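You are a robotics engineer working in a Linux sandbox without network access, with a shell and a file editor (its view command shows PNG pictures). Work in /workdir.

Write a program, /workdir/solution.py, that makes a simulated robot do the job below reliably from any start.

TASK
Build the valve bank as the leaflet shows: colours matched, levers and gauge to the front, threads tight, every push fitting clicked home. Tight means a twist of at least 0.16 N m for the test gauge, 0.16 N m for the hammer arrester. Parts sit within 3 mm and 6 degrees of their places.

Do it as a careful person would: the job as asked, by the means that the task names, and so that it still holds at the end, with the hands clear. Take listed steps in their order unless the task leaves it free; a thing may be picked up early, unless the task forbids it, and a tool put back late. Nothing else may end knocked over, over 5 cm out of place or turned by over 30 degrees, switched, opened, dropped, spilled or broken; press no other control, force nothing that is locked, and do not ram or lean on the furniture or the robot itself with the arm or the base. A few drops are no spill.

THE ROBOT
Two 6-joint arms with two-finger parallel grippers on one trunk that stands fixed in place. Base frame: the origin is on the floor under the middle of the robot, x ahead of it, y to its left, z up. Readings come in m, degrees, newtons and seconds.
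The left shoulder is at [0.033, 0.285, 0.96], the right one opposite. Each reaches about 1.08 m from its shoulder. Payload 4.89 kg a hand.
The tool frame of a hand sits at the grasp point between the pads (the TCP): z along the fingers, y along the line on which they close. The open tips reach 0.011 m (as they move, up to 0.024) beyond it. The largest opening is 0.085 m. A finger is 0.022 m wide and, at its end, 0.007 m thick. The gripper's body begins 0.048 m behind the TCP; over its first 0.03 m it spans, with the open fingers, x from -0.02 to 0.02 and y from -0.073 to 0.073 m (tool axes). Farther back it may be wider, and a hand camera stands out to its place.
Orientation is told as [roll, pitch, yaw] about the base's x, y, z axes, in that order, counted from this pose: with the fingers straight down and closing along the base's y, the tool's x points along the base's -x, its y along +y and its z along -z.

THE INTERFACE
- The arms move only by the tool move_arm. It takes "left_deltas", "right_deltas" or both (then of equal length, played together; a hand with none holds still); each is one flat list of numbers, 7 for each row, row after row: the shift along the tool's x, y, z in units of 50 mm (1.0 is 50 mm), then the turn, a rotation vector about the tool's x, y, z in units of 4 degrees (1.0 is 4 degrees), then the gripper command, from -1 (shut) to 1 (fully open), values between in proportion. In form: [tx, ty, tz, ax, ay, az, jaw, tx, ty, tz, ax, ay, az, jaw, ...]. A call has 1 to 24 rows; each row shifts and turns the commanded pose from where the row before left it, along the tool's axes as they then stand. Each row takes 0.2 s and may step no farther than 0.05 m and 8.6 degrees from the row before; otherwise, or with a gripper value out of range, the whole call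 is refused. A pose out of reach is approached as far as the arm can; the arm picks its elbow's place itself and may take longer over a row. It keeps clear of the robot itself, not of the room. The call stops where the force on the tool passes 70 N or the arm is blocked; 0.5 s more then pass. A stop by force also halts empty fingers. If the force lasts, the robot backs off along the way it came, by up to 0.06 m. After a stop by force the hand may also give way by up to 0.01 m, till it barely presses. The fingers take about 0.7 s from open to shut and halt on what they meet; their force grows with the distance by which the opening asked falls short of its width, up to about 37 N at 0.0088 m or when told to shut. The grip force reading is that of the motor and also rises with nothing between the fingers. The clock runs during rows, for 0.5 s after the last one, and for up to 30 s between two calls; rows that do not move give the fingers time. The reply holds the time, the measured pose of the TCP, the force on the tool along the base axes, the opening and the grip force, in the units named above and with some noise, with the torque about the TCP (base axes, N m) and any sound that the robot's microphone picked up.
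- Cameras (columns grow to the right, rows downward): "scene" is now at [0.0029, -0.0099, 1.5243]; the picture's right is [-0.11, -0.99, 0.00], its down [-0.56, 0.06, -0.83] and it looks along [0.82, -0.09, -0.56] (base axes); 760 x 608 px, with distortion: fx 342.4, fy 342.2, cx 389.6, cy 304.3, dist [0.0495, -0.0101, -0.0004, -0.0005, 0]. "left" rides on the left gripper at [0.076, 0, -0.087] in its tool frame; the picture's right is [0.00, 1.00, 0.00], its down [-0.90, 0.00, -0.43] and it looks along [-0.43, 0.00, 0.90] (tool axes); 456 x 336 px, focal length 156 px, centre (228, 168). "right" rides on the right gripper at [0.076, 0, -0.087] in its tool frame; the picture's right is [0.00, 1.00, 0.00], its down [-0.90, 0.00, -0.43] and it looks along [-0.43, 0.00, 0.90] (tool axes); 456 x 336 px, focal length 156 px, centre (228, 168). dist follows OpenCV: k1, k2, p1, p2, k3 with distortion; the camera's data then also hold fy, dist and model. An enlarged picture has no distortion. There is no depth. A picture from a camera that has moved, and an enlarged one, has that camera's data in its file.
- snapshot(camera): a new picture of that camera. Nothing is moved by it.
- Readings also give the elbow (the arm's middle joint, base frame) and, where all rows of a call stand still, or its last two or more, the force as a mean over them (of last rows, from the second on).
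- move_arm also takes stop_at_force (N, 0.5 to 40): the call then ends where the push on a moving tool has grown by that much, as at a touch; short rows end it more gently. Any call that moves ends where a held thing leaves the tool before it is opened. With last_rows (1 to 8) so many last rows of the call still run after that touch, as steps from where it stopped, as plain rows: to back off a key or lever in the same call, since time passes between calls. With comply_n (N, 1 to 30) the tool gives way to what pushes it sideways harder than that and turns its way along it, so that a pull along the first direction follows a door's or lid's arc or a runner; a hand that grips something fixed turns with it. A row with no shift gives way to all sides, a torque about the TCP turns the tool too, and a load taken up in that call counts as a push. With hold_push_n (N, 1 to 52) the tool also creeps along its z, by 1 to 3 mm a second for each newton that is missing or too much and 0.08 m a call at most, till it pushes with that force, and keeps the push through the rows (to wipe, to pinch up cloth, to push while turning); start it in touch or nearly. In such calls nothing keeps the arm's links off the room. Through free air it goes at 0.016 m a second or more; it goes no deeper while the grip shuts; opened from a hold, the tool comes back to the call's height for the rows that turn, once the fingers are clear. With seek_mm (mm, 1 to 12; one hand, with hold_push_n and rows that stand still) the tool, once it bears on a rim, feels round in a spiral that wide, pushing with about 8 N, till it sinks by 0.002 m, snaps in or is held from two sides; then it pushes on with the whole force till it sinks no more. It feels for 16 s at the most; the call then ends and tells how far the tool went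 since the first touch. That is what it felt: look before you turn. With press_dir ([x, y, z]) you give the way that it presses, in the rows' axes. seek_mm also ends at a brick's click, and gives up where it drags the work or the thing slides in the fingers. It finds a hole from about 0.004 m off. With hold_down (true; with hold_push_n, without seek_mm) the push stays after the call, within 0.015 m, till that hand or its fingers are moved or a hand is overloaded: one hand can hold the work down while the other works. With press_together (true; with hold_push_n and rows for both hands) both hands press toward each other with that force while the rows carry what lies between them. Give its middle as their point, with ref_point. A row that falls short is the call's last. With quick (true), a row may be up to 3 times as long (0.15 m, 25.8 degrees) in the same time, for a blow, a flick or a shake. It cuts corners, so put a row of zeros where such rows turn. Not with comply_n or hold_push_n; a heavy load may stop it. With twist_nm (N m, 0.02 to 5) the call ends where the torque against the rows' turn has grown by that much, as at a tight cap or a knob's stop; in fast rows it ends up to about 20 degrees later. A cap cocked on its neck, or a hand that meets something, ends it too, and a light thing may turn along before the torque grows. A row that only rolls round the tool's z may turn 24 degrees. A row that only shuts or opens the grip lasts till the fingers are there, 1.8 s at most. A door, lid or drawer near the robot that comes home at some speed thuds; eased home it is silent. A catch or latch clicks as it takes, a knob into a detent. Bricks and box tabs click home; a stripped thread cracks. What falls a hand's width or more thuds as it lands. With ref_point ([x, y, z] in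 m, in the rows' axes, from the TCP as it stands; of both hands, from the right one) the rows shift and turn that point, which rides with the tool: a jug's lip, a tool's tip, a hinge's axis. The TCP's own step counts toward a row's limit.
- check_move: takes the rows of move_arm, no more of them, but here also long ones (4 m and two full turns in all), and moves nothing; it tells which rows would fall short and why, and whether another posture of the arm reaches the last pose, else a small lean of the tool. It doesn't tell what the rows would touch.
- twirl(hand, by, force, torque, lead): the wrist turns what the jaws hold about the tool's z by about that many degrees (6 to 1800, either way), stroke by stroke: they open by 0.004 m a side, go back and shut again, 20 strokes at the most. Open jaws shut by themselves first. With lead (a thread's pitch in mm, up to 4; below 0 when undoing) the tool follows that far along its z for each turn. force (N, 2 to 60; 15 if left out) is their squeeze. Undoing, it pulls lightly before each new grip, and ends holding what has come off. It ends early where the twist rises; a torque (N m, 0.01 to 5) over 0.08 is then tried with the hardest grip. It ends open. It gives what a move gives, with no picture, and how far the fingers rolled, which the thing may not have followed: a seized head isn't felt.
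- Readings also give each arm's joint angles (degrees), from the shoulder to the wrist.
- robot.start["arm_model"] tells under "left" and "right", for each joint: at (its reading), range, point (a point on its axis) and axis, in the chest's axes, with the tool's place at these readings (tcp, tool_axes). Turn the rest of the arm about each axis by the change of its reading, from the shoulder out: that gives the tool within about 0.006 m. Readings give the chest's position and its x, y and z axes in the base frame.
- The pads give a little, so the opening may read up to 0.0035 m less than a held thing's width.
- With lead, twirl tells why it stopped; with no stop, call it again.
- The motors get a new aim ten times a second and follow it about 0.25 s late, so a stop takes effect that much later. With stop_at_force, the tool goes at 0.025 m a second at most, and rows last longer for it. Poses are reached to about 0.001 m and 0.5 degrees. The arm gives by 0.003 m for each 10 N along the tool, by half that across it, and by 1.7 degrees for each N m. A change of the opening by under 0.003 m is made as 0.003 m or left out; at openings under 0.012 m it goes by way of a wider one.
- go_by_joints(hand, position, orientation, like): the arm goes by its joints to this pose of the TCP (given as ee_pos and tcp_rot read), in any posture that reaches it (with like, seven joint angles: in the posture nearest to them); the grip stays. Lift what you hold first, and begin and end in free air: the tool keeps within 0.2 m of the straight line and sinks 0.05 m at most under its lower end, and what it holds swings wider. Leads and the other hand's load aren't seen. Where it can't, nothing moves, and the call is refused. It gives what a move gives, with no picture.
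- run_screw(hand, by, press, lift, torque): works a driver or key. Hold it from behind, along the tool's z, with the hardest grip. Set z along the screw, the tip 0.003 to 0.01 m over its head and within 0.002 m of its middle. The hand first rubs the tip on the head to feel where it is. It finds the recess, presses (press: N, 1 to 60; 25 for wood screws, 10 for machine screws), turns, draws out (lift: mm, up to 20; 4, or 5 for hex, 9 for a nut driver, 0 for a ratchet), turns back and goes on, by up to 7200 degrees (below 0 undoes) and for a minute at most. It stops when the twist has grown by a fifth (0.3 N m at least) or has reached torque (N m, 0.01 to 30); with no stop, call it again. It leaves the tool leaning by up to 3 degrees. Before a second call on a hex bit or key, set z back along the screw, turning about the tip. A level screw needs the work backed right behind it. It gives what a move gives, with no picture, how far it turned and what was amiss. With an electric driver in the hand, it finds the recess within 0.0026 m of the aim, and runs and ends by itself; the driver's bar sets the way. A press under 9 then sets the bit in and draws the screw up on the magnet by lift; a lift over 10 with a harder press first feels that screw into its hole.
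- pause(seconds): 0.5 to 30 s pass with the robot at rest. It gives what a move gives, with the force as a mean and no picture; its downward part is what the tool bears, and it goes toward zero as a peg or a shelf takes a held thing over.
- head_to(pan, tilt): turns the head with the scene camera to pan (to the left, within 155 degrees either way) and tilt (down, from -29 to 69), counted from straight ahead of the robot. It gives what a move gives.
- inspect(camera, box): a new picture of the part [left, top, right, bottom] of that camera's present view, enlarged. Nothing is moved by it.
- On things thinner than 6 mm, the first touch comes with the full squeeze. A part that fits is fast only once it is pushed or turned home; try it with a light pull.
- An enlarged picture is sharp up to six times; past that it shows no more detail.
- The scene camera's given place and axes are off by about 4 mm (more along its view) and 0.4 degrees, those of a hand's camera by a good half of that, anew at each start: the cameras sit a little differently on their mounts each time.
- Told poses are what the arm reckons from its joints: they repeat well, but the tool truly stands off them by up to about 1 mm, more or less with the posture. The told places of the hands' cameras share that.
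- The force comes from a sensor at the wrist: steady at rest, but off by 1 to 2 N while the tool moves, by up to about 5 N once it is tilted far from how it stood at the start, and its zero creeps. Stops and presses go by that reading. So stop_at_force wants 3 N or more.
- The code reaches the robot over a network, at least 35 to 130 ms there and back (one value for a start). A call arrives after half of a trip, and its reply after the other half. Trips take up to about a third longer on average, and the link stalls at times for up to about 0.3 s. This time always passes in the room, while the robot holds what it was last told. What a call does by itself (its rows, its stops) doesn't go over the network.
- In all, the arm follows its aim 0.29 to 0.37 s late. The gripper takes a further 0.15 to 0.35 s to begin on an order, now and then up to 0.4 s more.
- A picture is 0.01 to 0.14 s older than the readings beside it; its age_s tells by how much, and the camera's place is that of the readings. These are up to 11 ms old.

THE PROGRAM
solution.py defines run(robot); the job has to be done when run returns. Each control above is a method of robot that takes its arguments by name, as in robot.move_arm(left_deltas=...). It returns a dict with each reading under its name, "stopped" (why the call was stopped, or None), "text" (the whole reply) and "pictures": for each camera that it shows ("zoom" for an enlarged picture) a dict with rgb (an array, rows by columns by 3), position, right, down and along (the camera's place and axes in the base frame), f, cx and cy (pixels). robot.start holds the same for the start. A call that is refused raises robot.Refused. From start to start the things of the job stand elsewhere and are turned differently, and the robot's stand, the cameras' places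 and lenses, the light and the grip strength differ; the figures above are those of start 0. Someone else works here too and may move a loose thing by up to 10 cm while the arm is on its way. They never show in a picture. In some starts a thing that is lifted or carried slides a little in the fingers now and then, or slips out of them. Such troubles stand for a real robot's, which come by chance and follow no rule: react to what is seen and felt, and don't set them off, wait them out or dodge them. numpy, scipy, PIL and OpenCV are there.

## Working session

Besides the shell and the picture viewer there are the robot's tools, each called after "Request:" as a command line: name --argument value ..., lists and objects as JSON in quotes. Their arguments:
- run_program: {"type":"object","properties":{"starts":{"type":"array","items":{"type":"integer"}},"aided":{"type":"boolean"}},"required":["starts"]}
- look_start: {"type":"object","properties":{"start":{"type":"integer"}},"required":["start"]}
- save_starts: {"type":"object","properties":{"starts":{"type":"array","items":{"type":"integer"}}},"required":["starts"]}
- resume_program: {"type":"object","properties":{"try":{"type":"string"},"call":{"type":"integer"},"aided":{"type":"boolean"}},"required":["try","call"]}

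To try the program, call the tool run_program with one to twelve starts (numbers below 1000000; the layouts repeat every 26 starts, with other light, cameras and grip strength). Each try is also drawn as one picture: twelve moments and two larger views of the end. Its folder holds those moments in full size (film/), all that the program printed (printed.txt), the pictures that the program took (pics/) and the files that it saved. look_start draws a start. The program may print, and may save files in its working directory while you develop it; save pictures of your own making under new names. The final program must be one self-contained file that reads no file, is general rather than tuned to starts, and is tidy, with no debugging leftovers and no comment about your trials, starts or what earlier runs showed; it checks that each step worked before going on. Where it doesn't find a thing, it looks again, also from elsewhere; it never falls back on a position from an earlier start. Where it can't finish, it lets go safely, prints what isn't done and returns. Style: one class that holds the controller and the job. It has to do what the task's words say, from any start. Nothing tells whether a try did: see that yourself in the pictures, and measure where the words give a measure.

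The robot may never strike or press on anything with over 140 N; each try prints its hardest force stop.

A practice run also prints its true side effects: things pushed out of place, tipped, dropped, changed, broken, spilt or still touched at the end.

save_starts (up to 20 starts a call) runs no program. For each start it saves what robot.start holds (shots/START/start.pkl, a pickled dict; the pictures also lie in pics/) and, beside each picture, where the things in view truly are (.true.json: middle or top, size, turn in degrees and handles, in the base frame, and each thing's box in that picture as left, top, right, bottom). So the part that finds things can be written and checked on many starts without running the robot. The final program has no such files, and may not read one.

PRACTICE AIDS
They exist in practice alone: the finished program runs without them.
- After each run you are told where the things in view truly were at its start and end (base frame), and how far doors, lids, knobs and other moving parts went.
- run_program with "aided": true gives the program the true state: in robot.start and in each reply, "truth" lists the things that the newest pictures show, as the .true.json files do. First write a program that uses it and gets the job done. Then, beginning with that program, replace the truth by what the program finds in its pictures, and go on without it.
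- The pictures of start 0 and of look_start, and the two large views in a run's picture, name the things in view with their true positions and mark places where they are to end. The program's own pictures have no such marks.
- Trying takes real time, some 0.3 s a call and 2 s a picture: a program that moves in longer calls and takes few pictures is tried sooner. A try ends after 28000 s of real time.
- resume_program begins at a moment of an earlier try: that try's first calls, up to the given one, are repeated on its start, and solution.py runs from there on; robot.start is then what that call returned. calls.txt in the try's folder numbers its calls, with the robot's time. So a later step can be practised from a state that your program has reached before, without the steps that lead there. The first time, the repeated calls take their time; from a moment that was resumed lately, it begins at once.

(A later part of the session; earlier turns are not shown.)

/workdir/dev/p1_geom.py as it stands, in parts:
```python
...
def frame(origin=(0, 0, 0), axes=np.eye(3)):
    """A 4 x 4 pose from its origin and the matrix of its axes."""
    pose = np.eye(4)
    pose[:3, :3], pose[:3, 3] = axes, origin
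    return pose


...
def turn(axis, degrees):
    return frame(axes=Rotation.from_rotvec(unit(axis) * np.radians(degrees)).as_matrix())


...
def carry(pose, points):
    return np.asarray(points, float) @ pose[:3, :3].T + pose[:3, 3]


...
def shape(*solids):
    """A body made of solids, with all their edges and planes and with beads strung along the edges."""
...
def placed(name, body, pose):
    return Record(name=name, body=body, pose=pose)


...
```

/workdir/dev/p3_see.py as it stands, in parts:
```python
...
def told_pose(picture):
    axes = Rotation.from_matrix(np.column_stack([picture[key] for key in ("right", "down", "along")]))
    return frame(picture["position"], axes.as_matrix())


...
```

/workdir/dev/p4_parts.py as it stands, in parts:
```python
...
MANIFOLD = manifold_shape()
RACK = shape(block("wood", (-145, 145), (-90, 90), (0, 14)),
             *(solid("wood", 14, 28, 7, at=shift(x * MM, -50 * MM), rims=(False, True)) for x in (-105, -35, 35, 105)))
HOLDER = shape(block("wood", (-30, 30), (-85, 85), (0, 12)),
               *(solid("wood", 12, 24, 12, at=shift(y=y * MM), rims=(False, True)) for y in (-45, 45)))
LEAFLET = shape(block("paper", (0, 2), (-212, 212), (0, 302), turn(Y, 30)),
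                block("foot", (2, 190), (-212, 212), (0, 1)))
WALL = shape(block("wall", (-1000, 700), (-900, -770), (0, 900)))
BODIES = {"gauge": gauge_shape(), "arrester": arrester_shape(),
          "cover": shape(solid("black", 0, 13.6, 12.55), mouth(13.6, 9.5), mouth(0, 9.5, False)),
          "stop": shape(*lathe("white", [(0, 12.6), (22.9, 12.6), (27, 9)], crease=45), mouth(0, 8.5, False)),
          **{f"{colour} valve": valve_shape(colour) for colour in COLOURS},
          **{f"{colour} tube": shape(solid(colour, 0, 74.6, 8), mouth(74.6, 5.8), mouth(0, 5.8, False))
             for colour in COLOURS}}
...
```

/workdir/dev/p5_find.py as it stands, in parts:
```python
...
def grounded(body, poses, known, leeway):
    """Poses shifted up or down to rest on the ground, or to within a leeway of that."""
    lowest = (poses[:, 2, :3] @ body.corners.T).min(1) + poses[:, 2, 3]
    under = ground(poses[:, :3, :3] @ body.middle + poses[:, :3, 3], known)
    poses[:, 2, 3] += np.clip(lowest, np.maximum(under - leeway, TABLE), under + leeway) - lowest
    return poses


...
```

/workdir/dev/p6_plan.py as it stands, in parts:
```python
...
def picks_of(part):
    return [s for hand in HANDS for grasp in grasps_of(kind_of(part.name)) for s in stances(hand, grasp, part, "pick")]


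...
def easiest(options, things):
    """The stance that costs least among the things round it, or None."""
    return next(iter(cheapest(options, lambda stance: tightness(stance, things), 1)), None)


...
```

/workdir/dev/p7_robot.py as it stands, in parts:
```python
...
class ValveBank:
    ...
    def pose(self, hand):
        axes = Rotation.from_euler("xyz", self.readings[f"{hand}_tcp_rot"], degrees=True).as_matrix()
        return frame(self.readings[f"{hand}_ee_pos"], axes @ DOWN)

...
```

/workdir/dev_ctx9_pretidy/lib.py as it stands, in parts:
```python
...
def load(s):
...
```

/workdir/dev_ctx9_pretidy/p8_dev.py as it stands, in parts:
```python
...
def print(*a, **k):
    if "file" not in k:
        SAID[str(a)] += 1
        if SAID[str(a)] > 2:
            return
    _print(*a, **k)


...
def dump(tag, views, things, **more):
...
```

```bash
cd /workdir/dev && cat p8_dev.py; cat py; cat ed.py
```

```text
# ================================================================ DEV ONLY
import os, pickle, time, traceback
np.set_printoptions(precision=2, suppress=True, linewidth=200)
RESUME = None
ONLY = None
LOG = open("log.txt", "w")
B = None


def log(*a):
    print(f"[{B.robot.n:4d} {B.readings['clock']:6.1f}]", "  " * DEPTH[0], *a, file=LOG, flush=True)


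DEPTH = [0]
SAID = Counter()
_print = print


def print(*a, **k):
    if "file" not in k:
        SAID[str(a)] += 1
        if SAID[str(a)] > 2:
            return
    _print(*a, **k)


class Tap:
    def __init__(self, robot, n=0):
        self.r, self.n, self.start, self.Refused = robot, n, robot.start, robot.Refused

    def __getattr__(self, name):
        def f(**k):
            self.n += 1
            out = getattr(self.r, name)(**k)
            if out.get("stopped") or out.get("heard"):
                log("!!", str(out.get("stopped"))[:110], "| heard", out.get("heard"))
            return out
        return f


def brief(x):
    if isinstance(x, np.ndarray) and x.shape == (4, 4):
        return f"@{np.round(x[:3, 3] * 1000, 1).tolist()} z{np.round(x[:3, 2], 2).tolist()}"
    if isinstance(x, np.ndarray):
        return str(np.round(x, 3).tolist())
    if isinstance(x, Record):
        if hasattr(x, "name"):
            return x.name + (f"@{np.round(middle_of(x) * 1000).astype(int).tolist()}t{angle(x.pose[:3, 2], Z):.0f}" if hasattr(x, "pose") else "") + (f" tr{x.trust:.2f}" if hasattr(x, "trust") else "")
        if hasattr(x, "hand"):
            return f"<{x.hand} w{x.grasp.width * 1000:.0f} c{x.cost:.1f}" + (f" lean{angle(x.tool[:3, 2], -Z):.0f} roll{posture(x.hand, x.tool).roll:.0f} op{getattr(x, 'opening', 0) * 1000:.0f}" if hasattr(x, "tool") else "") + ">"
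        return "R"
    if isinstance(x, list):
        return "[" + ", ".join(map(brief, x)) + "]"
    return str(x)[:40]


def err(a, b):
    return f"d{(b[:3, 3] - a[:3, 3]) * 1000} r{a[:3, :3] @ rotation_between(a, b)}"


def traced(name):
    f = getattr(ValveBank, name)

    def g(self, *a, **k):
        log(name, *map(brief, a))
        DEPTH[0] += 1
        try:
            return f(self, *a, **k)
        except Trouble as t:
            if not hasattr(t, "told"):
                t.told = log("TROUBLE", t)
            raise
        finally:
            DEPTH[0] -= 1
    setattr(ValveBank, name, g)


for _n in ("examine find_missing pick hand_over put_aside move_aside clear_spot fetch mount press set_right check screw_in push_in").split():
    traced(_n)


def hook(name):
    def deco(g):
        if hasattr(ValveBank, name):
            f = getattr(ValveBank, name)
            setattr(ValveBank, name, lambda *a, **k: g(f, *a, **k))
        else:
            f = globals()[name]
            globals()[name] = lambda *a, **k: g(f, *a, **k)
    return deco


@hook("make_view")
def _(f, picture, camera):
    v = f(picture, camera)
    v.rgb, v.n = picture["rgb"], B.robot.n
    return v


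def slim(v):
    return Record(**{k: x for k, x in vars(v).items() if k not in ("tone", "paints", "colour", "camera", "rgb", "blind")},
                  png=cv2.imencode(".png", v.rgb)[1], blindpng=cv2.imencode(".png", v.blind)[1], mount=v.camera.mount, grey=v.camera.grey)


def dump(tag, views, things, **more):
    os.makedirs("dbg", exist_ok=True)
    ims = []
    for v in views:
        im = v.rgb.copy()
        im[v.blind > 0] = im[v.blind > 0] * 0.8 + [0, 0, 40]
        for t in things:
            pts = outline(t.body, carry(inverse(t.pose), eye_of(v)[:3, 3]), 2 * MM)[0]
            for u in project(v, carry(t.pose, pts)):
                if np.abs(u).max() < 5000:
                    cv2.circle(im, tuple(np.round(u * 16).astype(int)), 10, (0, 255, 255), -1, cv2.LINE_AA, 4)
        ims.append(im if len(views) == 1 else cv2.resize(im, (456, 336), interpolation=cv2.INTER_AREA))
    cv2.imwrite(f"dbg/{B.robot.n:04d}_{tag}.jpg", np.hstack(ims)[:, :, ::-1])
    pickle.dump(dict(views=[slim(v) for v in views], things=[(t.name, t.pose) for t in things], known=[(t.name, t.pose) for t in B.standing()], **more),
                open(f"dbg/{B.robot.n:04d}_{tag}.pkl", "wb"))


@hook("find_parts")
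def _(f, names, views, known, area, hints=(), **k):
    t = time.process_time()
    out = f(names, views, known, area, hints, **k)
    log(f"found ({time.process_time() - t:.0f}s of {len(names)})", brief(out))
    dump("find", views, out, names=names, area=area, hints=[(h.name, h.pose) for h in hints])
    return out


@hook("plan_chain")
def _(f, starts, seat, *a):
    t = time.process_time()
    out = f(starts, seat, *a)
    log(f"plan ({time.process_time() - t:.0f}s)", brief(links_of(out)))
    return out


LASTFIT = []


@hook("fit")
def _(f, body, pose, views, *a, **k):
    out = f(body, pose, views, *a, **k)
    LASTFIT.append((body, pose, views, out))
    del LASTFIT[:-100]
    return out


def tell_fit(tag, name, ref=None, count=1):
    body, pose, views, out = max(LASTFIT[-count:], key=lambda x: x[3][1])
    log(tag, f"{out[1]:.2f}", err(pose if ref is None else ref, out[0]))
    dump(tag, views, [placed(name, body, out[0])], start=pose)


@hook("look_at_held")
def _(f, self, hand, views, offset=np.eye(4)):
    name, grasp, tool = self.held[hand].name, self.held[hand].grasp.pose, offset @ self.pose(hand)
    LASTFIT.clear()
    try:
        return f(self, hand, views, offset)
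    finally:
        if self.held[hand]:
            after = placed(name, BODIES[name], tool @ inverse(self.held[hand].grasp.pose))
            log("held", f"{LASTFIT[0][3][1]:.2f} {max(x[3][1] for x in LASTFIT[:60]):.2f} {LASTREFIT[0][1]:.2f}", "tool axes:", err(inverse(grasp), inverse(self.held[hand].grasp.pose)), "w", self.width(hand))
        else:
            after = placed(name, BODIES[name], tool @ inverse(grasp))
        dump("held", views, [after], tool=tool, grasp=grasp, width=self.width(hand))


@hook("calibrate")
def _(f, body, pose, views, reaches):
    out = f(body, pose, views, reaches)
    log("calibrate", out[0][:3, 3] * 1000, np.array(out[1]))
    return out


@hook("glide")
def _(f, self, hand, goal, pace=0.02, **k):
    rest = self.force(hand)
    out = f(self, hand, goal, pace, **k)
    if out and pace == 0.004:
        log("touch", err(goal, self.pose(hand)), "F", self.force(hand) - rest)
    return out


@hook("comes_free")
def _(f, self, hand, rest):
    HOME[0] = hand, self.pose(hand), rest
    try:
        out = f(self, hand, rest)
    finally:
        HOME[0] = None
    log("FREE" if out else "BOUND")
    return out


@hook("register")
def _(f, view, things, blockers):
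    out = f(view, things, blockers)
    log("register", out[:3, 3] * 1000)
    return out


@hook("take")
def _(f, self, hand, part, grasp, goal):
    if not any(self.held.values()):
        tell_fit("pre", part.name)
    f(self, hand, part, grasp, goal)
    log("took", err(goal, self.pose(hand)), "w", self.width(hand), "g", self.readings[f"{hand}_finger_force"], "F", self.force(hand))


@hook("set_fingers")
def _(f, self, hand, opening):
    f(self, hand, opening)
    if opening == 0 and not HOME[0]:
        log("shut", self.width(hand))


@hook("settle")
def _(f, self, hand, goal, reach=0.02):
    n = self.robot.n
    f(self, hand, goal, reach)
    if not HOME[0]:
        log("settled", self.robot.n - n, err(goal, self.pose(hand)))


HOME = [None]


@hook("push_in")
def _(f, self, hand, home, rest, limit):
    HOME[0] = hand, home, rest
    log("push", err(home, self.pose(hand)), "F", self.force(hand) - rest)
    try:
        return f(self, hand, home, rest, limit)
    finally:
        HOME[0] = None


@hook("screw_in")
def _(f, self, hand, seat, home):
    HOME[0] = hand, home, 0
    log("screw", err(home, self.pose(hand)))
    try:
        f(self, hand, seat, home)
    finally:
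        HOME[0] = None


@hook("play")
def _(f, self, paths, **k):
    out = f(self, paths, **k)
    if HOME[0]:
        hand, home, rest = HOME[0]
        log(" ", err(home, self.pose(hand)), "F", self.force(hand) - rest, "M", self.readings[f"{hand}_moment"], "w", self.width(hand))
    return out


@hook("seated_pose")
def _(f, seat, views, blockers):
    out = f(seat, views, blockers)
    log("check", len(views), f"{LASTREFIT[0][1]:.2f}", "NONE" if out is None else err(seat.pose, out))
    dump("check", views, [placed(seat.name, seat.body, LASTREFIT[0][0])], start=seat.pose)
    return out


LASTREFIT = [None]


@hook("refit")
def _(f, name, pose, views, *a):
    out = LASTREFIT[0] = f(name, pose, views, *a)
    if differ(pose, out[0], 0.004, 5):
        log("REFIT", err(pose, out[0]))
    return out


KEEP = "attempt aim rests vain_searches opening held cameras site steps fixtures loose last_seen shifted".split()


@hook("advance")
def _(f, self, seat):
    os.makedirs("st", exist_ok=True)
    state = {k: getattr(self, k) for k in KEEP if hasattr(self, k)}
    state["cameras"] = {n: Record(**{**vars(c), "wide": {**c.wide, "rgb": np.zeros(c.wide["rgb"].shape[:2] + (0,))}}) for n, c in self.cameras.items()}
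    state["readings"] = {k: v for k, v in self.readings.items() if k != "pictures"}

    class P(pickle.Pickler):
        def persistent_id(self, o):
            return NAMES.get(id(o))
    P(open(f"st/{self.robot.n:04d}.pkl", "wb")).dump(state)
    if ONLY and kind_of(seat.name) == ONLY:
        raise KeyboardInterrupt
    return f(self, seat)


SHAPES = {**BODIES, "manifold": MANIFOLD, "rack": RACK, "holder": HOLDER, "leaflet": LEAFLET, "wall": WALL}
NAMES = {id(b): n for n, b in SHAPES.items()}


def load_state(path):
    class U(pickle.Unpickler):
        def persistent_load(self, n):
            return SHAPES[n]
    return U(open(path, "rb")).load()


def run(robot):
    global B
    t0 = time.time()
    try:
        if RESUME:
            B = ValveBank.__new__(ValveBank)
            B.__dict__.update(load_state(RESUME))
            for s in sum(B.steps, []):
                s.__dict__.setdefault("corrections", 0), s.__dict__.setdefault("misses", 0)
            B.robot, B.snapped = Tap(robot, int(RESUME[-8:-4])), False
            B.readings = {**B.readings, **robot.start}
            if "EXPERIMENT" in globals():
                return EXPERIMENT(B)
            for count, step in enumerate(B.steps):
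                B.complete(step, sum(B.steps[:count], []))
            B.withdraw()
        else:
            B = ValveBank(Tap(robot))
            B.build()
    except (Trouble, Defeat) as t:
        print("GAVE UP", t)
    except KeyboardInterrupt:
        pass
    except Exception:
        print(traceback.format_exc()[-1500:])
    print(f"calls {B.robot.n} clock {B.readings['clock']} real {time.time() - t0:.0f}")
#!/bin/bash
cd /workdir/dev; PYTHONPATH=/workdir/dev:$PYTHONPATH exec python3 "$@"
def sub(path, old, new, count=1):
    s=open(path).read()
    assert s.count(old)>=1, (path, old)
    assert count!=1 or s.count(old)==1, (path, old, s.count(old))
    open(path,'w').write(s.replace(old,new))
def span(path, start, end, new):
    s=open(path).read(); assert s.count(start)==1,(start,s.count(start)); a=s.index(start); b=s.index(end,a)
    open(path,'w').write(s[:a]+new+s[b:])
```

```bash
cd /workdir && cp solution.py dev/solution_040.py && cp -r dev dev_ctx10_start && cat > dev/ends.py <<'E'
import sys,glob,cv2,numpy as np
tiles=[]
for d in sorted(glob.glob(f'/workdir/runs/{sys.argv[1]}_start*')):
    f=sorted(glob.glob(d+'/film/*.png'))[-1]; im=cv2.imread(f)
    t=cv2.resize(im[255:345,280:480],None,fx=2.2,fy=2.2,interpolation=cv2.INTER_CUBIC)
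    cv2.putText(t,d.split('start')[-1],(4,16),0,0.55,(0,0,255),1,cv2.LINE_AA); tiles.append(t)
while len(tiles)%3: tiles.append(np.zeros_like(tiles[0]))
cv2.imwrite('/workdir/pics/m.png',np.vstack([np.hstack(tiles[i:i+3]) for i in range(0,len(tiles),3)]))
E
python3 dev/ends.py 040; python3 -c "
import cv2;print(cv2.imread('/workdir/runs/040_start184/film/11_2409s.png').shape)"; ls runs/040_start184/pics | tail -8; ls runs/040_start184/pics | head -8
```

```text
(400, 640, 3)
990_zoom.json
990_zoom.png
993_zoom.json
993_zoom.png
996_zoom.json
996_zoom.png
999_zoom.json
999_zoom.png
000_left.json
000_left.png
000_right.json
000_right.png
000_scene.json
000_scene.png
005_scene.json
005_scene.png
```

View /workdir/pics/m.png

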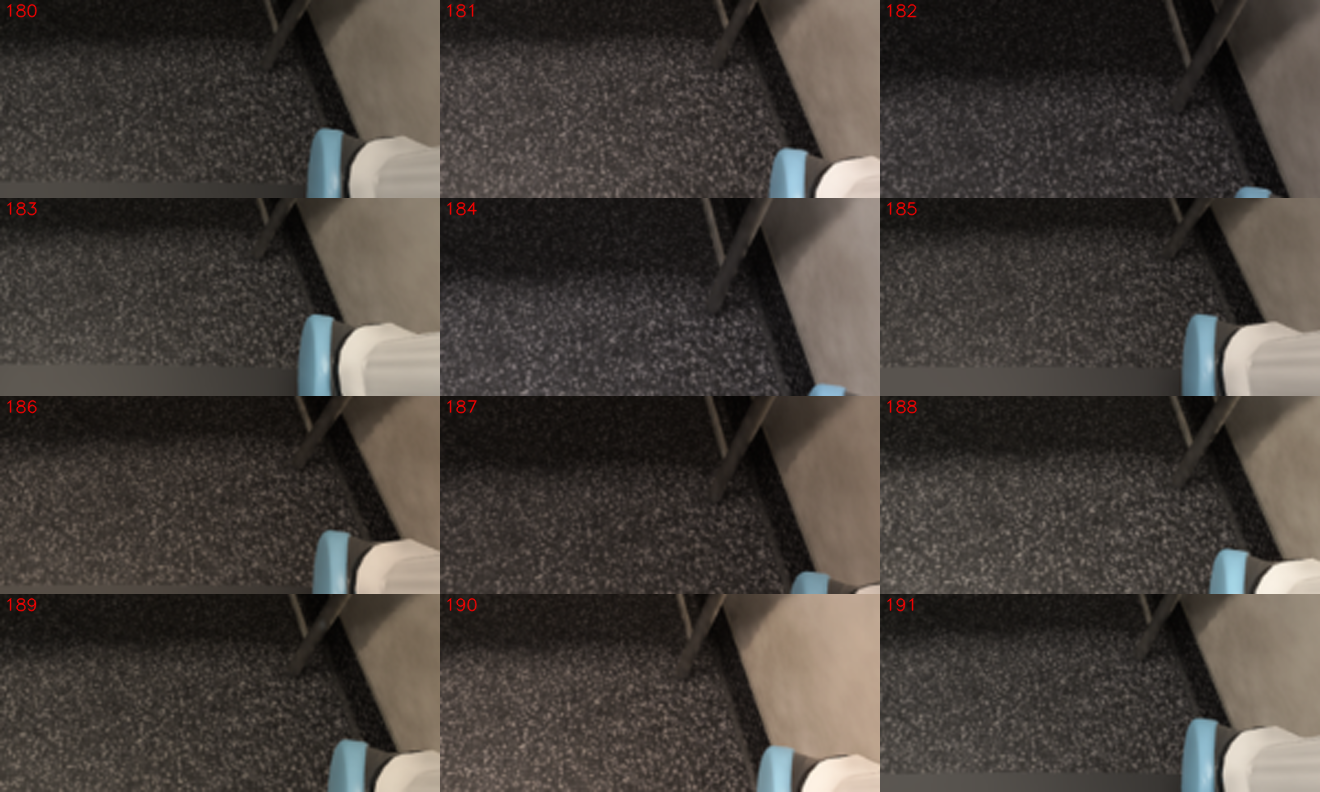

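```bash
cd /workdir && cat runs/040_start184/pics/999_zoom.json; cat > dev/ends.py <<'E'
import sys,glob,cv2,json,numpy as np
# usage: ends.py RUN start:y[:x] ...   last head enlargements that show the gauge and the arrester
tiles=[]
for a in sys.argv[2:]:
    s,y,*x=a.split(':'); y=float(y); x=float(x[0]) if x else 0.82
    d=f'/workdir/runs/{sys.argv[1]}_start{s}'
    fs=sorted(glob.glob(d+'/pics/*_zoom.json'),key=lambda f:-int(f.split('/')[-1].split('_')[0]))
    for dy in (0.162,-0.162):
        p=np.array([x,y+dy,0.828])
        for f in fs:
            c=json.load(open(f)); e=np.array(c['position'])
            if e[2]<1.4: continue
            q=p-e; z=q@c['along']; u=c['cx']+c['f']*(q@c['right'])/z; v=c['cy']+c['f']*(q@c['down'])/z
            im=cv2.imread(f[:-4]+'png'); r=c['f']/z*0.05
            if r*0.55<u<im.shape[1]-r*0.55 and r<v<im.shape[0]-r:
                k=110/r; t=cv2.warpAffine(im,np.float32([[k,0,105-k*u],[0,k,120-k*v]]),(210,240),flags=cv2.INTER_CUBIC)
                cv2.putText(t,s+' #'+f.split('/')[-1].split('_')[0],(4,16),0,0.5,(0,0,255),1,cv2.LINE_AA); tiles.append(t); break
        else: tiles.append(np.zeros((240,210,3),np.uint8))
while len(tiles)%6: tiles.append(np.zeros_like(tiles[0]))
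cv2.imwrite('/workdir/pics/m.png',np.vstack([np.hstack(tiles[i:i+6]) for i in range(0,len(tiles),6)]))
E
python3 dev/ends.py 040 180:-0.01 181:-0.01:0.87 182:-0.01 183:-0.01 184:0.09 185:-0.11 186:-0.11 187:0.04 188:-0.06 189:-0.06 190:0.09 191:-0.01
```

```text
{"position": [0.9119, -0.3278, 0.9064], "right": [-0.7804, 0.487, -0.3923], "down": [0.138, 0.7459, 0.6517], "along": [0.61, 0.4544, -0.6492], "f": 342.6, "cx": 228.0, "cy": 191.0, "age_s": 0.027}
```

View /workdir/pics/m.png

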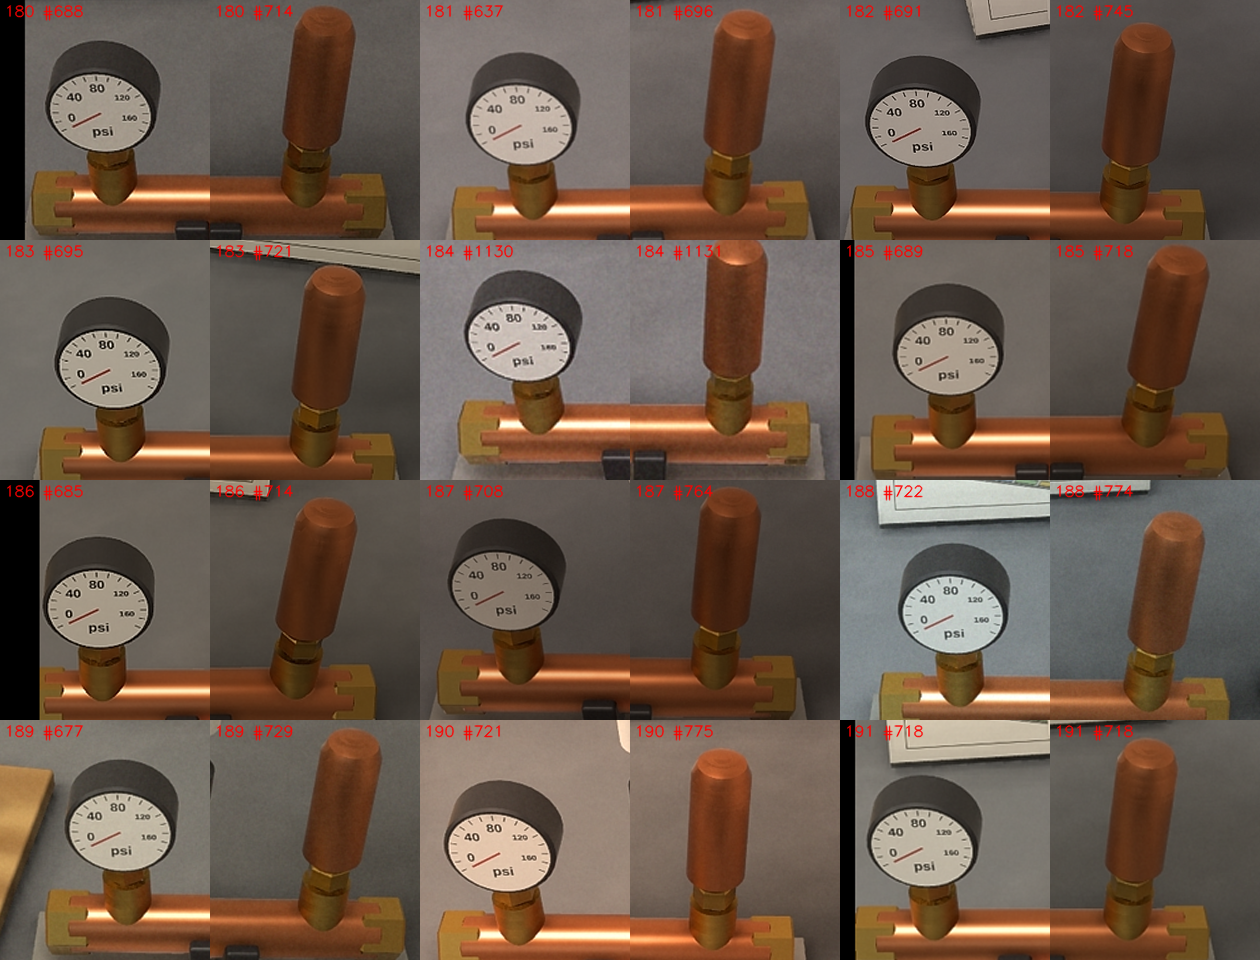

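```bash
cd /workdir && cat > dev/raw.py <<'E'
import sys,glob,cv2,json,numpy as np
# usage: raw.py rundir from to [cols]   the program's own pictures by number
d,a,b=sys.argv[1],int(sys.argv[2]),int(sys.argv[3]); cols=int(sys.argv[4]) if len(sys.argv)>4 else 5
w=1400//cols; h=w*336//456; tiles=[]
for f in sorted(glob.glob(f'/workdir/runs/{d}/pics/*.png'),key=lambda f:int(f.split('/')[-1].split('_')[0])):
    n=int(f.split('/')[-1].split('_')[0])
    if a<=n<=b:
        t=cv2.resize(cv2.imread(f),(w,h),interpolation=cv2.INTER_AREA); cv2.putText(t,str(n),(4,16),0,0.55,(0,255,255),1,cv2.LINE_AA); tiles.append(t)
print(len(tiles))
while len(tiles)%cols: tiles.append(np.zeros_like(tiles[0]))
cv2.imwrite('/workdir/pics/m.png',np.vstack([np.hstack(tiles[i:i+cols]) for i in range(0,len(tiles),cols)]))
E
grep -n "pause\|head_to" runs/040_start184/calls.txt | head -30; python3 dev/raw.py 040_start184 640 760 7
```

```text
3:3 7.2 s head_to
548:548 986.2 s pause
550:550 991.6 s head_to
601:601 1080.3 s pause
603:603 1085.8 s head_to
693:693 1256.5 s head_to
716:716 1298.5 s head_to
830:830 1596.0 s head_to
849:849 1629.8 s head_to
864:864 1654.7 s head_to
980:980 1957.2 s head_to
995:995 1981.6 s head_to
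1014:1014 2015.1 s head_to
1033:1033 2048.3 s head_to
1068:1068 2117.1 s head_to
39
```

View /workdir/pics/m.png

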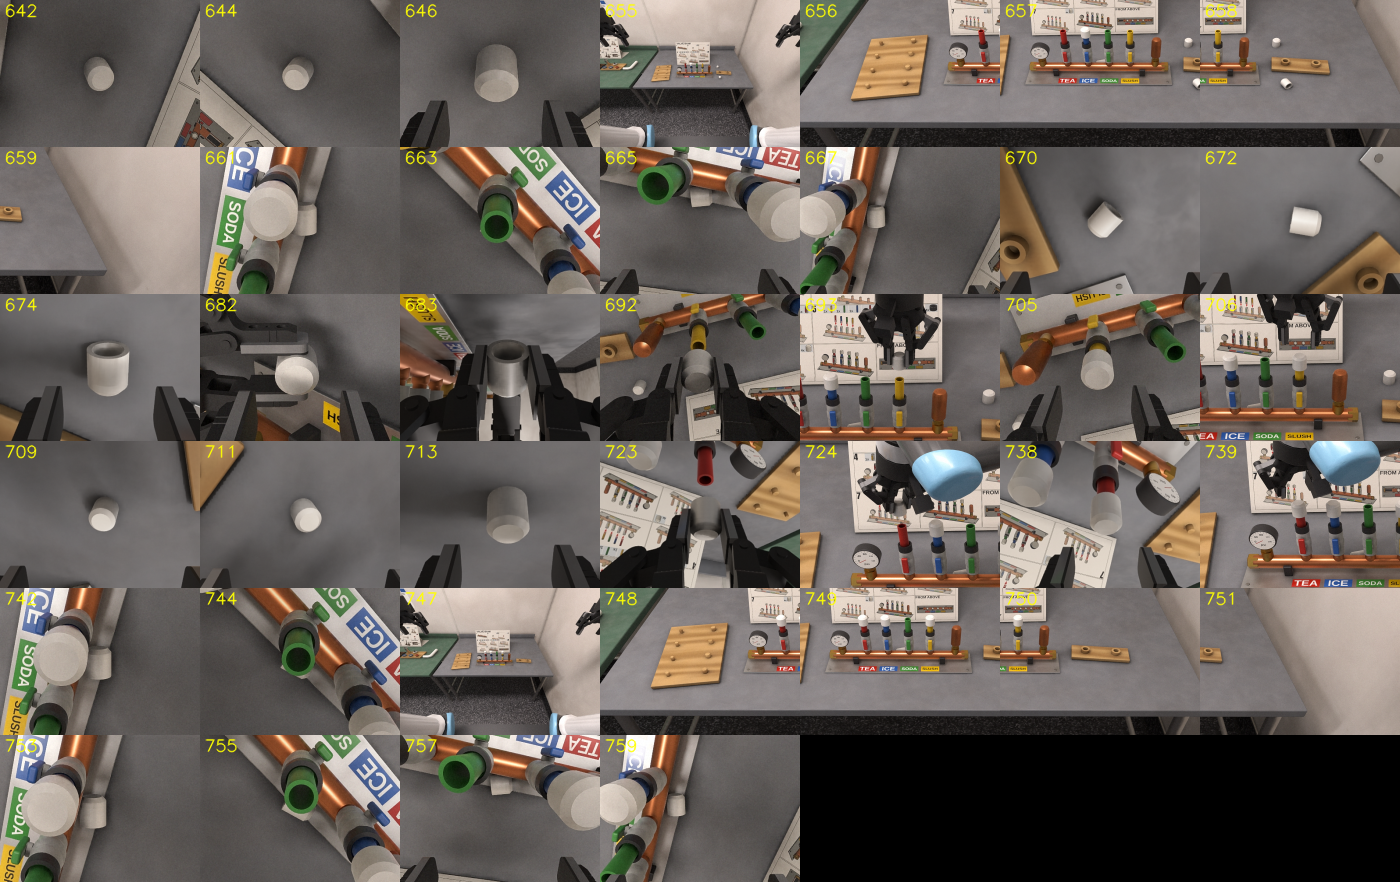

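```bash
cd /workdir/runs && for d in 02[5-9]* 03* 040*; do if grep -q "Not done\|GAVE\|Giving\|Traceback" $d/printed.txt 2>/dev/null; then echo "== $d"; sort $d/printed.txt | uniq -c | sort -rn | head -6 | cut -c1-140; fi; done; echo; for r in 027 030 035 036 040; do echo $r slips $(cat ${r}_*/printed.txt | grep -c "slipped") rim $(cat ${r}_*/printed.txt | grep -c "rim of") n $(ls -d ${r}_* | wc -l); done; cat 03[056]_*/printed.txt 040_*/printed.txt | grep "Trying" | sort | uniq -c | sort -rn
```

```text
== 027_start109
      2 Trying again, as the gauge was not found.
      1 calls 379 clock 969.1 real 1328
      1 Not done: gauge, arrester, red valve, blue valve, green valve, yellow valve, red tube, blue tube, green tube, yellow tube, cover, co
      1 Giving up, as the gauge was not found.
== 027_start115
      2 Trying again, as the stop can't be picked up.
      1 calls 917 clock 1722.8 real 2190
      1 Trying again, as the stop slipped out of the fingers.
      1 Trying again, as the stop is no longer where it was.
      1 Trying again, as the gauge slipped out of the fingers.
      1 Not done: stop.
== 027_start116
      2 Trying again, as the red tube can't be picked up.
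      2 Trying again, as the cover was not found.
      2 Trying again, as the cover slipped out of the fingers.
      1 calls 1350 clock 2507.2 real 3686
      1 Trying again, as the red tube slipped out of the fingers.
      1 Trying again, as the blue valve slipped out of the fingers.
== 027_start119
      2 Trying again, as the cover can't be picked up.
      1 calls 767 clock 1394.9 real 1917
      1 Not done: cover, stop, stop, stop, stop.
      1 Giving up, as the cover could not be fitted.
== 027_start6
      2 Trying again, as the arrester was not found.
      1 calls 459 clock 1141.8 real 1414
      1 Trying again, as the arrester slipped out of the fingers.
      1 Not done: arrester, red valve, blue valve, green valve, yellow valve, red tube, blue tube, green tube, yellow tube, cover, cover, co
      1 Giving up, as the arrester was not found.
== 028_start116
      1 calls 719 clock 1243.0 real 8
      1 TypeError: unhashable type: 'list'
      1 Traceback (most recent call last):
      1   File "solution.py", line 2070, in EXPERIMENT
      1   File "solution.py", line 2050, in run
      1   File "solution.py", line 1779, in print
== 030_start123
      2 Trying again, as the red tube was not found.
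      1 calls 852 clock 1735.7 real 2144
      1 Trying again, as the red tube is not on its seat.
      1 Trying again, as the blue tube slipped out of the fingers.
      1 Trying again, as the arrester slipped out of the fingers.
      1 Not done: red tube, cover, cover, cover, cover, stop, stop, stop, stop.
== 030_start127
      2 Trying again, as the stop is no longer where it was.
      1 calls 1035 clock 2025.3 real 2548
      1 Trying again, as the stop slipped out of the fingers.
      1 Trying again, as the cover landed on the rim of its seat.
      1 Trying again, as the arrester slipped out of the fingers.
      1 Trying again, as the arrester is no longer where it was.
== 030_start128
      2 Trying again, as the right hand has no clear way.
      1 calls 495 clock 875.5 real 1325
      1 Not done: cover, cover, stop, stop, stop, stop.
      1 Giving up, as the cover could not be fitted.
== 035_start162
      2 Trying again, as the yellow valve is no longer where it was.
      2 Trying again, as the red valve was not found.
      2 Trying again, as the red valve landed on the rim of its seat.
      2 Trying again, as the red valve is no longer where it was.
      2 Trying again, as the green valve is no longer where it was.
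      2 Trying again, as the green valve can't be picked up.
== 040_start184
      5 Trying again, as the stop can't be picked up.
      2 Trying again, as the stop was not found.
      2 Trying again, as the stop slipped out of the fingers.
      1 Not done: stop.
      1 Giving up, as the stop was not found.

027 slips 12 rim 1 n 12
030 slips 10 rim 5 n 12
035 slips 6 rim 8 n 12
036 slips 8 rim 2 n 12
040 slips 3 rim 7 n 12
     12 Trying again, as the cover landed on the rim of its seat.
     11 Trying again, as the cover is no longer where it was.
      7 Trying again, as the stop landed on the rim of its seat.
      6 Trying again, as the blue valve slipped out of the fingers.
      5 Trying again, as the stop slipped out of the fingers.
      5 Trying again, as the stop can't be picked up.
      5 Trying again, as the arrester slipped out of the fingers.
      4 Trying again, as the stop is no longer where it was.
      4 Trying again, as the blue tube slipped out of the fingers.
      3 Trying again, as the fingers did not shut properly on the cover.
      2 Trying again, as the yellow valve slipped out of the fingers.
      2 Trying again, as the yellow valve is no longer where it was.
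      2 Trying again, as the stop was not found.
      2 Trying again, as the right hand has no clear way.
      2 Trying again, as the red valve was not found.
      2 Trying again, as the red valve slipped out of the fingers.
      2 Trying again, as the red valve landed on the rim of its seat.
      2 Trying again, as the red valve is no longer where it was.
      2 Trying again, as the red tube was not found.
      2 Trying again, as the green valve slipped out of the fingers.
      2 Trying again, as the green valve is no longer where it was.
      2 Trying again, as the green valve can't be picked up.
      2 Trying again, as the blue valve is no longer where it was.
      1 Trying again, as the stop could not be made out in the hand.
      1 Trying again, as the red tube is not on its seat.
      1 Trying again, as the fingers met something at the cover.
      1 Trying again, as the fingers did not shut properly on the stop.
      1 Trying again, as the cover slipped out of the fingers.
      1 Trying again, as the blue tube landed on the rim of its seat.
      1 Trying again, as the arrester is no longer where it was.
```

```bash
cd /workdir/runs && for d in 027_start115 027_start116 027_start119 030_start127 030_start123 027_start6; do echo "== $d"; cat $d/printed.txt | cut -c1-120 | tail -8; grep "found\|slipped" $d/log.txt | grep -v "\[\]$" | tail -6 | cut -c1-200; grep -m1 calibrate $d/log.txt | cut -c1-80; done
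```

```text
== 027_start115
Trying again, as the gauge slipped out of the fingers.
Trying again, as the stop is no longer where it was.
Trying again, as the stop slipped out of the fingers.
Trying again, as the stop can't be picked up.
Trying again, as the stop can't be picked up.
Giving up, as the stop could not be fitted.
Not done: stop.
calls 917 clock 1722.8 real 2190
[ 894 1668.6]      found (0s of 1) [stop@[1172, -358, 753]t0 tr1.02]
[ 898 1677.8]      found (0s of 1) [stop@[1173, -358, 753]t1 tr1.02]
[ 902 1686.9]      found (0s of 1) [stop@[1172, -358, 753]t0 tr1.07]
[ 906 1696.0]      found (1s of 1) [stop@[1173, -358, 753]t0 tr1.07]
[ 910 1705.2]      found (1s of 1) [stop@[1173, -358, 753]t0 tr1.08]
[ 915 1715.5]      found (0s of 1) [stop@[1173, -358, 753]t0 tr1.08]
== 027_start116
Trying again, as the red tube can't be picked up.
Trying again, as the cover slipped out of the fingers.
Trying again, as the cover slipped out of the fingers.
Trying again, as the cover was not found.
Trying again, as the cover was not found.
Giving up, as the cover was not found.
Not done: cover, stop, stop, stop, stop.
calls 1350 clock 2507.2 real 3686
[1184 2147.5]        found (2s of 3) [stop@[658, -118, 753]t0 tr1.22, stop@[669, -238, 753]t0 tr1.17]
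[1188 2155.9]        found (1s of 2) [stop@[776, -374, 753]t0 tr1.12]
[1257 2307.8]    TROUBLE the cover was not found
[1272 2330.9]        found (2s of 3) [stop@[776, -374, 753]t0 tr1.18, stop@[950, -418, 753]t0 tr1.04]
[1276 2340.0]        found (1s of 3) [stop@[658, -118, 754]t0 tr1.22, stop@[669, -238, 754]t0 tr1.18]
[1280 2348.0]        found (1s of 2) [stop@[776, -374, 754]t0 tr1.10]
== 027_start119
Trying again, as the cover can't be picked up.
Trying again, as the cover can't be picked up.
Giving up, as the cover could not be fitted.
Not done: cover, stop, stop, stop, stop.
calls 767 clock 1394.9 real 1917
[ 746 1349.2]      found (0s of 1) [cover@[1060, -83, 747]t0 tr1.36]
[ 750 1357.1]      found (0s of 1) [cover@[1060, -84, 747]t0 tr1.35]
[ 754 1365.2]      found (0s of 1) [cover@[1060, -83, 747]t0 tr1.38]
[ 758 1373.4]      found (0s of 1) [cover@[1060, -83, 746]t0 tr1.31]
[ 762 1381.2]      found (0s of 1) [cover@[1060, -83, 747]t0 tr1.33]
[ 766 1389.0]      found (0s of 1) [cover@[1060, -84, 747]t0 tr1.35]
== 030_start127
Trying again, as the arrester slipped out of the fingers.
Trying again, as the cover landed on the rim of its seat.
Trying again, as the stop slipped out of the fingers.
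Trying again, as the stop is no longer where it was.
Trying again, as the stop is no longer where it was.
Giving up, as the stop could not be fitted.
Not done: stop.
calls 1035 clock 2025.3 real 2548
[ 999 1943.4]      found (0s of 1) [stop@[1002, -183, 767]t79 tr0.92]
[1006 1959.0]      found (1s of 1) [stop@[1001, -183, 768]t71 tr0.90]
[1012 1971.8]      found (1s of 1) [stop@[1001, -183, 768]t70 tr0.92]
[1019 1988.3]      found (0s of 1) [stop@[1001, -183, 768]t71 tr0.91]
[1026 2003.7]      found (0s of 1) [stop@[1001, -183, 768]t71 tr0.93]
[1032 2015.5]      found (0s of 1) [stop@[1001, -183, 768]t75 tr0.91]
== 030_start123
Trying again, as the arrester slipped out of the fingers.
Trying again, as the red tube is not on its seat.
Trying again, as the blue tube slipped out of the fingers.
Trying again, as the red tube was not found.
Trying again, as the red tube was not found.
Giving up, as the red tube was not found.
Not done: red tube, cover, cover, cover, cover, stop, stop, stop, stop.
calls 852 clock 1735.7 real 2144
[ 787 1575.6]        found (2s of 3) [cover@[721, 4, 747]t1 tr1.46, stop@[726, -82, 754]t0 tr1.26]
[ 801 1613.5]        found (0s of 2) [cover@[1004, -221, 747]t1 tr1.48]
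[ 811 1640.0]        found (3s of 4) [cover@[716, -151, 747]t1 tr1.50, stop@[659, -158, 754]t0 tr1.28, stop@[727, -82, 754]t0 tr1.20]
[ 825 1676.6]        found (0s of 2) [stop@[793, -385, 754]t1 tr1.26]
[ 839 1709.5]        found (1s of 3) [stop@[734, -354, 754]t1 tr1.34, stop@[793, -386, 754]t1 tr1.18]
[ 851 1731.6]        found (0s of 2) [cover@[670, -533, 747]t2 tr1.45]
== 027_start6
Trying again, as the arrester slipped out of the fingers.
Trying again, as the arrester was not found.
Trying again, as the arrester was not found.
Giving up, as the arrester was not found.
Not done: arrester, red valve, blue valve, green valve, yellow valve, red tube, blue tube, green tube, yellow tube, cove
calls 459 clock 1141.8 real 1414
[ 435 1075.5]        found (2s of 4) [green tube@[815, 375, 791]t1 tr1.12, red tube@[884, 364, 791]t1 tr1.03, yellow tube@[956, 353, 791]t2 tr0.91]
[ 440 1092.4]        found (0s of 2) [cover@[960, -389, 746]t0 tr1.44]
[ 444 1100.3]        found (1s of 2) [stop@[731, -579, 753]t0 tr1.19]
[ 449 1114.3]        found (0s of 2) [blue tube@[1028, 333, 785]t3 tr1.16]
[ 454 1128.1]        found (0s of 2) [cover@[947, -562, 747]t0 tr1.44]
[ 458 1136.3]        found (0s of 2) [cover@[946, -563, 746]t0 tr1.40]
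```

```bash
cd /workdir/dev && nproc && head -30 lib.py; grep -h "leaflet" /workdir/runs/036_start17*/log.txt | head -3; ls /workdir/runs/036_start170/st | tail -12
```

```text
2
import sys,pickle,time,os; sys.path.insert(0,'/workdir/dev')
os.environ['OMP_NUM_THREADS']='1'; os.environ['OPENBLAS_NUM_THREADS']='1'
from mont import mont
for _f in ('p1_geom','p2_arm','p3_see','p4_parts','p5_find','p6_plan'):
    if os.path.exists(f'/workdir/dev/{_f}.py'): exec(compile(open(f'/workdir/dev/{_f}.py').read(),_f,'exec'))
np.set_printoptions(precision=4,suppress=True,linewidth=170)
def cams(): return {n:Record(mount=np.eye(4),grey=None,play=[4,4,6,.4,.4,.4] if n=='scene' else [2.5,2.5,3,.25,.25,.25]) for n in ('scene','left','right')}
def load(s):
    d=pickle.load(open(f'/workdir/data/sv/{s}.pkl','rb')); C=cams()
    def mk(p,cam):
        v=make_view(p,C[cam]); v.rgb=p['rgb']; v.name=p.get('name'); v.at=p.get('at'); v.cam=cam
        for h,T in p.get('pose',{}).items(): shade(v.blind,v,gripper(85).solids,T,3)
        return v
    D=Record(cams=C,truth=d['truth'],scene=mk(joined(d['tiles']),'scene'),cal=[mk(p,p['cam']) for p in d['cal']],looks=[mk(p,p['cam']) for p in d['looks']])
    P=d['cal'][2]['pose']['left'][:3,3]; D.rough=shift(P[0]+0.01,P[1]-0.15,0.74)
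    return D
def draw(v,things,k=1,crop=None,col=(0,255,255)):
    im=cv2.resize(v.rgb,None,fx=k,fy=k,interpolation=cv2.INTER_CUBIC)
    for body,pose in things:
        pts=outline(body,carry(inverse(pose),eye_of(v)[:3,3]),2*MM)[0]
        for u in project(v,carry(pose,pts)):
            if np.abs(u).max()<5000: cv2.circle(im,tuple(np.round(((u+0.5)*k-0.5)*16).astype(int)),12,col,-1,cv2.LINE_AA,4)
    if crop is not None:
        u=project(v,crop[0])*k; w=int(crop[1]*k*v.f/np.linalg.norm(crop[0]-eye_of(v)[:3,3])); im=cv2.getRectSubPix(im,(2*w,int(1.48*w)),tuple(map(float,u)))
    return im
def dims_terms(make,P,keys,pose,view,reach,blockers=()):
    """edge terms plus jacobian wrt shape parameters"""
    body=make.cache[0]; t=edge_terms(body,pose,view,reach,blockers)
    if t is None: return None,None
    loc=carry(inverse(pose),t.points); ab=body.b-body.a
0663.pkl
0674.pkl
0687.pkl
0689.pkl
0699.pkl
0715.pkl
0717.pkl
0729.pkl
0741.pkl
0743.pkl
0753.pkl
0766.pkl
```

```bash
cd /workdir/dev && cat > w0.py <<'E'
from lib import *
SHAPES = {**BODIES, "manifold": MANIFOLD, "rack": RACK, "holder": HOLDER, "leaflet": LEAFLET, "wall": WALL}
NAMES = {id(b): n for n, b in SHAPES.items()}
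def load_state(path):
    class U(pickle.Unpickler):
        def persistent_load(self, n): return SHAPES[n]
    return U(open(path, "rb")).load()
def save_state(state,path):
    class P(pickle.Pickler):
        def persistent_id(self, o): return NAMES.get(id(o))
    P(open(path,"wb")).dump(state)
E
cat > w1.py <<'E'
from w0 import *
import glob
for d in sorted(glob.glob('/workdir/runs/036_*')):
    s=load_state(sorted(glob.glob(d+'/st/*'))[-1]); print(d[-3:],s['site'][:2,3],[(t.name,t.pose[:2,3].round(2).tolist(),round(np.degrees(np.arctan2(t.pose[1,0],t.pose[0,0])))) for t in s['fixtures'][2:]])
s=load_state(sorted(glob.glob('/workdir/runs/036_start170/st/*'))[-1]); site=s['site']
things=s['fixtures']+[x for st in s['steps'] for x in st][:-1]
t0=time.time()
for name in ('stop','cover'):
  for label,rest in (('stand',np.eye(4)),('down',turn(Y,180)),('lie0',turn(Y,90)),('lie45',turn(Z,45)@turn(Y,90)),('lie90',turn(Z,90)@turn(Y,90))):
    if name=='cover' and label=='down': continue
    for y in (0.0,0.03):
        row=''
        for x in (-0.08,-0.06,-0.045,-0.028,0.028,0.04,0.05,0.06,0.08,0.12,0.16,0.2):
            b=BODIES[name]; p=grounded(b,np.array([frame(carry(site,(x,y,0)))@frame(-carry(rest,b.middle))@rest]),things,0)[0]
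            st=easiest(picks_of(placed(name,b,p)),things); row+=f' {st.cost:4.1f}' if st else '    -'
        print(f'{name:5s} {label:6s} y{y:.2f}',row,round(time.time()-t0),flush=True)
E
./py w1.py
```

```text
162 [ 0.8204 -0.0599] [('rack', [0.91, 0.31], -9), ('holder', [0.87, -0.38], 17), ('leaflet', [1.01, -0.05], 5)]
169 [0.8204 0.0405] [('rack', [0.9, 0.41], -15), ('holder', [0.87, -0.3], 0), ('leaflet', [0.99, 0.06], -1)]
170 [ 0.8199 -0.1101] [('rack', [0.82, 0.27], 7), ('holder', [0.87, -0.45], 0), ('leaflet', [1.02, -0.06], 6)]
171 [0.8202 0.0398] [('rack', [0.79, 0.39], -2), ('holder', [0.87, -0.3], 0), ('leaflet', [1.03, 0.18], -5)]
172 [ 0.8192 -0.0103] [('rack', [0.8, 0.35], 9), ('holder', [0.87, -0.35], 0), ('leaflet', [1.03, -0.05], 9)]
173 [ 0.8201 -0.0595] [('rack', [0.82, 0.31], -8), ('holder', [0.94, -0.4], 9), ('leaflet', [1.03, -0.08], 18)]
174 [ 0.8197 -0.0096] [('rack', [0.85, 0.34], -14), ('holder', [0.81, -0.36], 0), ('leaflet', [1.04, -0.04], -3)]
175 [ 0.8198 -0.0106] [('rack', [0.81, 0.36], -8), ('holder', [0.89, -0.38], 9), ('leaflet', [1.0, 0.05], 2)]
176 [ 0.8193 -0.01  ] [('rack', [0.87, 0.36], 11), ('holder', [0.91, -0.36], 4), ('leaflet', [0.99, -0.03], 14)]
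177 [ 0.8202 -0.0101] [('rack', [0.82, 0.37], -9), ('holder', [0.87, -0.35], 0), ('leaflet', [1.05, -0.01], -14)]
178 [0.8201 0.0898] [('rack', [0.86, 0.45], 20), ('holder', [0.98, -0.26], 25), ('leaflet', [1.03, 0.08], -2)]
179 [ 0.8204 -0.0603] [('rack', [0.84, 0.31], -14), ('holder', [0.89, -0.4], -5), ('leaflet', [0.99, -0.11], 5)]
stop  stand  y0.00   0.1  0.5  0.5  3.3  4.8  4.6  1.1  1.1  0.5  0.4  1.1    - 13
stop  stand  y0.03   0.1  0.5  0.5  2.3    -    -  7.6  1.3  0.7  0.5  2.9    - 25
stop  down   y0.00   0.0  0.9  1.0  1.8    -    -  2.9  2.7  0.4  1.2    -    - 30
stop  down   y0.03   0.0  0.9  1.0  1.7    -    -    -  0.8  0.7  1.3    -    - 34
stop  lie0   y0.00   0.1  1.2  0.8  2.6    -    -  4.8  6.4  0.6  1.8  3.3    - 38
stop  lie0   y0.03   0.1  1.2  0.8  2.6    -    -    -    -  1.7  2.8    -    - 41
stop  lie45  y0.00   1.0  3.1  2.9    -    -    -  4.2  3.5  0.5  1.1  1.5    - 46
stop  lie45  y0.03   0.6  2.6  3.0    -    -    -  5.2  3.8  0.8  1.1  2.4    - 50
stop  lie90  y0.00   0.1  1.4  0.8  2.4    -    -  3.7    -  1.4  1.7  3.3    - 55
stop  lie90  y0.03   0.1  1.4  0.9  2.4    -    -    -    -  1.8  2.8  7.3    - 60
cover stand  y0.00   1.1  2.3  1.5  2.2  6.4    -  3.3  2.5  1.4  1.4  2.9    - 78
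cover stand  y0.03   1.1  2.3  1.5  1.9    -    -  8.4  2.9  1.6  1.5  4.5    - 96
cover lie0   y0.00   0.1  1.2  0.8  2.6    -    -  5.8  6.0  0.5  1.9  3.4    - 103
cover lie0   y0.03   0.1  1.2  0.8  2.6    -    -    -    -  1.5  2.9    -    - 110
cover lie45  y0.00   1.0  3.2  2.8    -    -    -  3.7  2.4  0.5  1.1  1.5    - 121
cover lie45  y0.03   0.5  2.6  2.9    -    -  8.5  5.7  1.0  0.8  1.1  2.3    - 130
cover lie90  y0.00   0.1  1.7  1.0  2.7    -    -  4.0    -  0.7  1.7  3.1    - 139
cover lie90  y0.03   0.1  1.7  1.0  2.7    -    -    -    -  1.8  2.8  7.4    - 148
```

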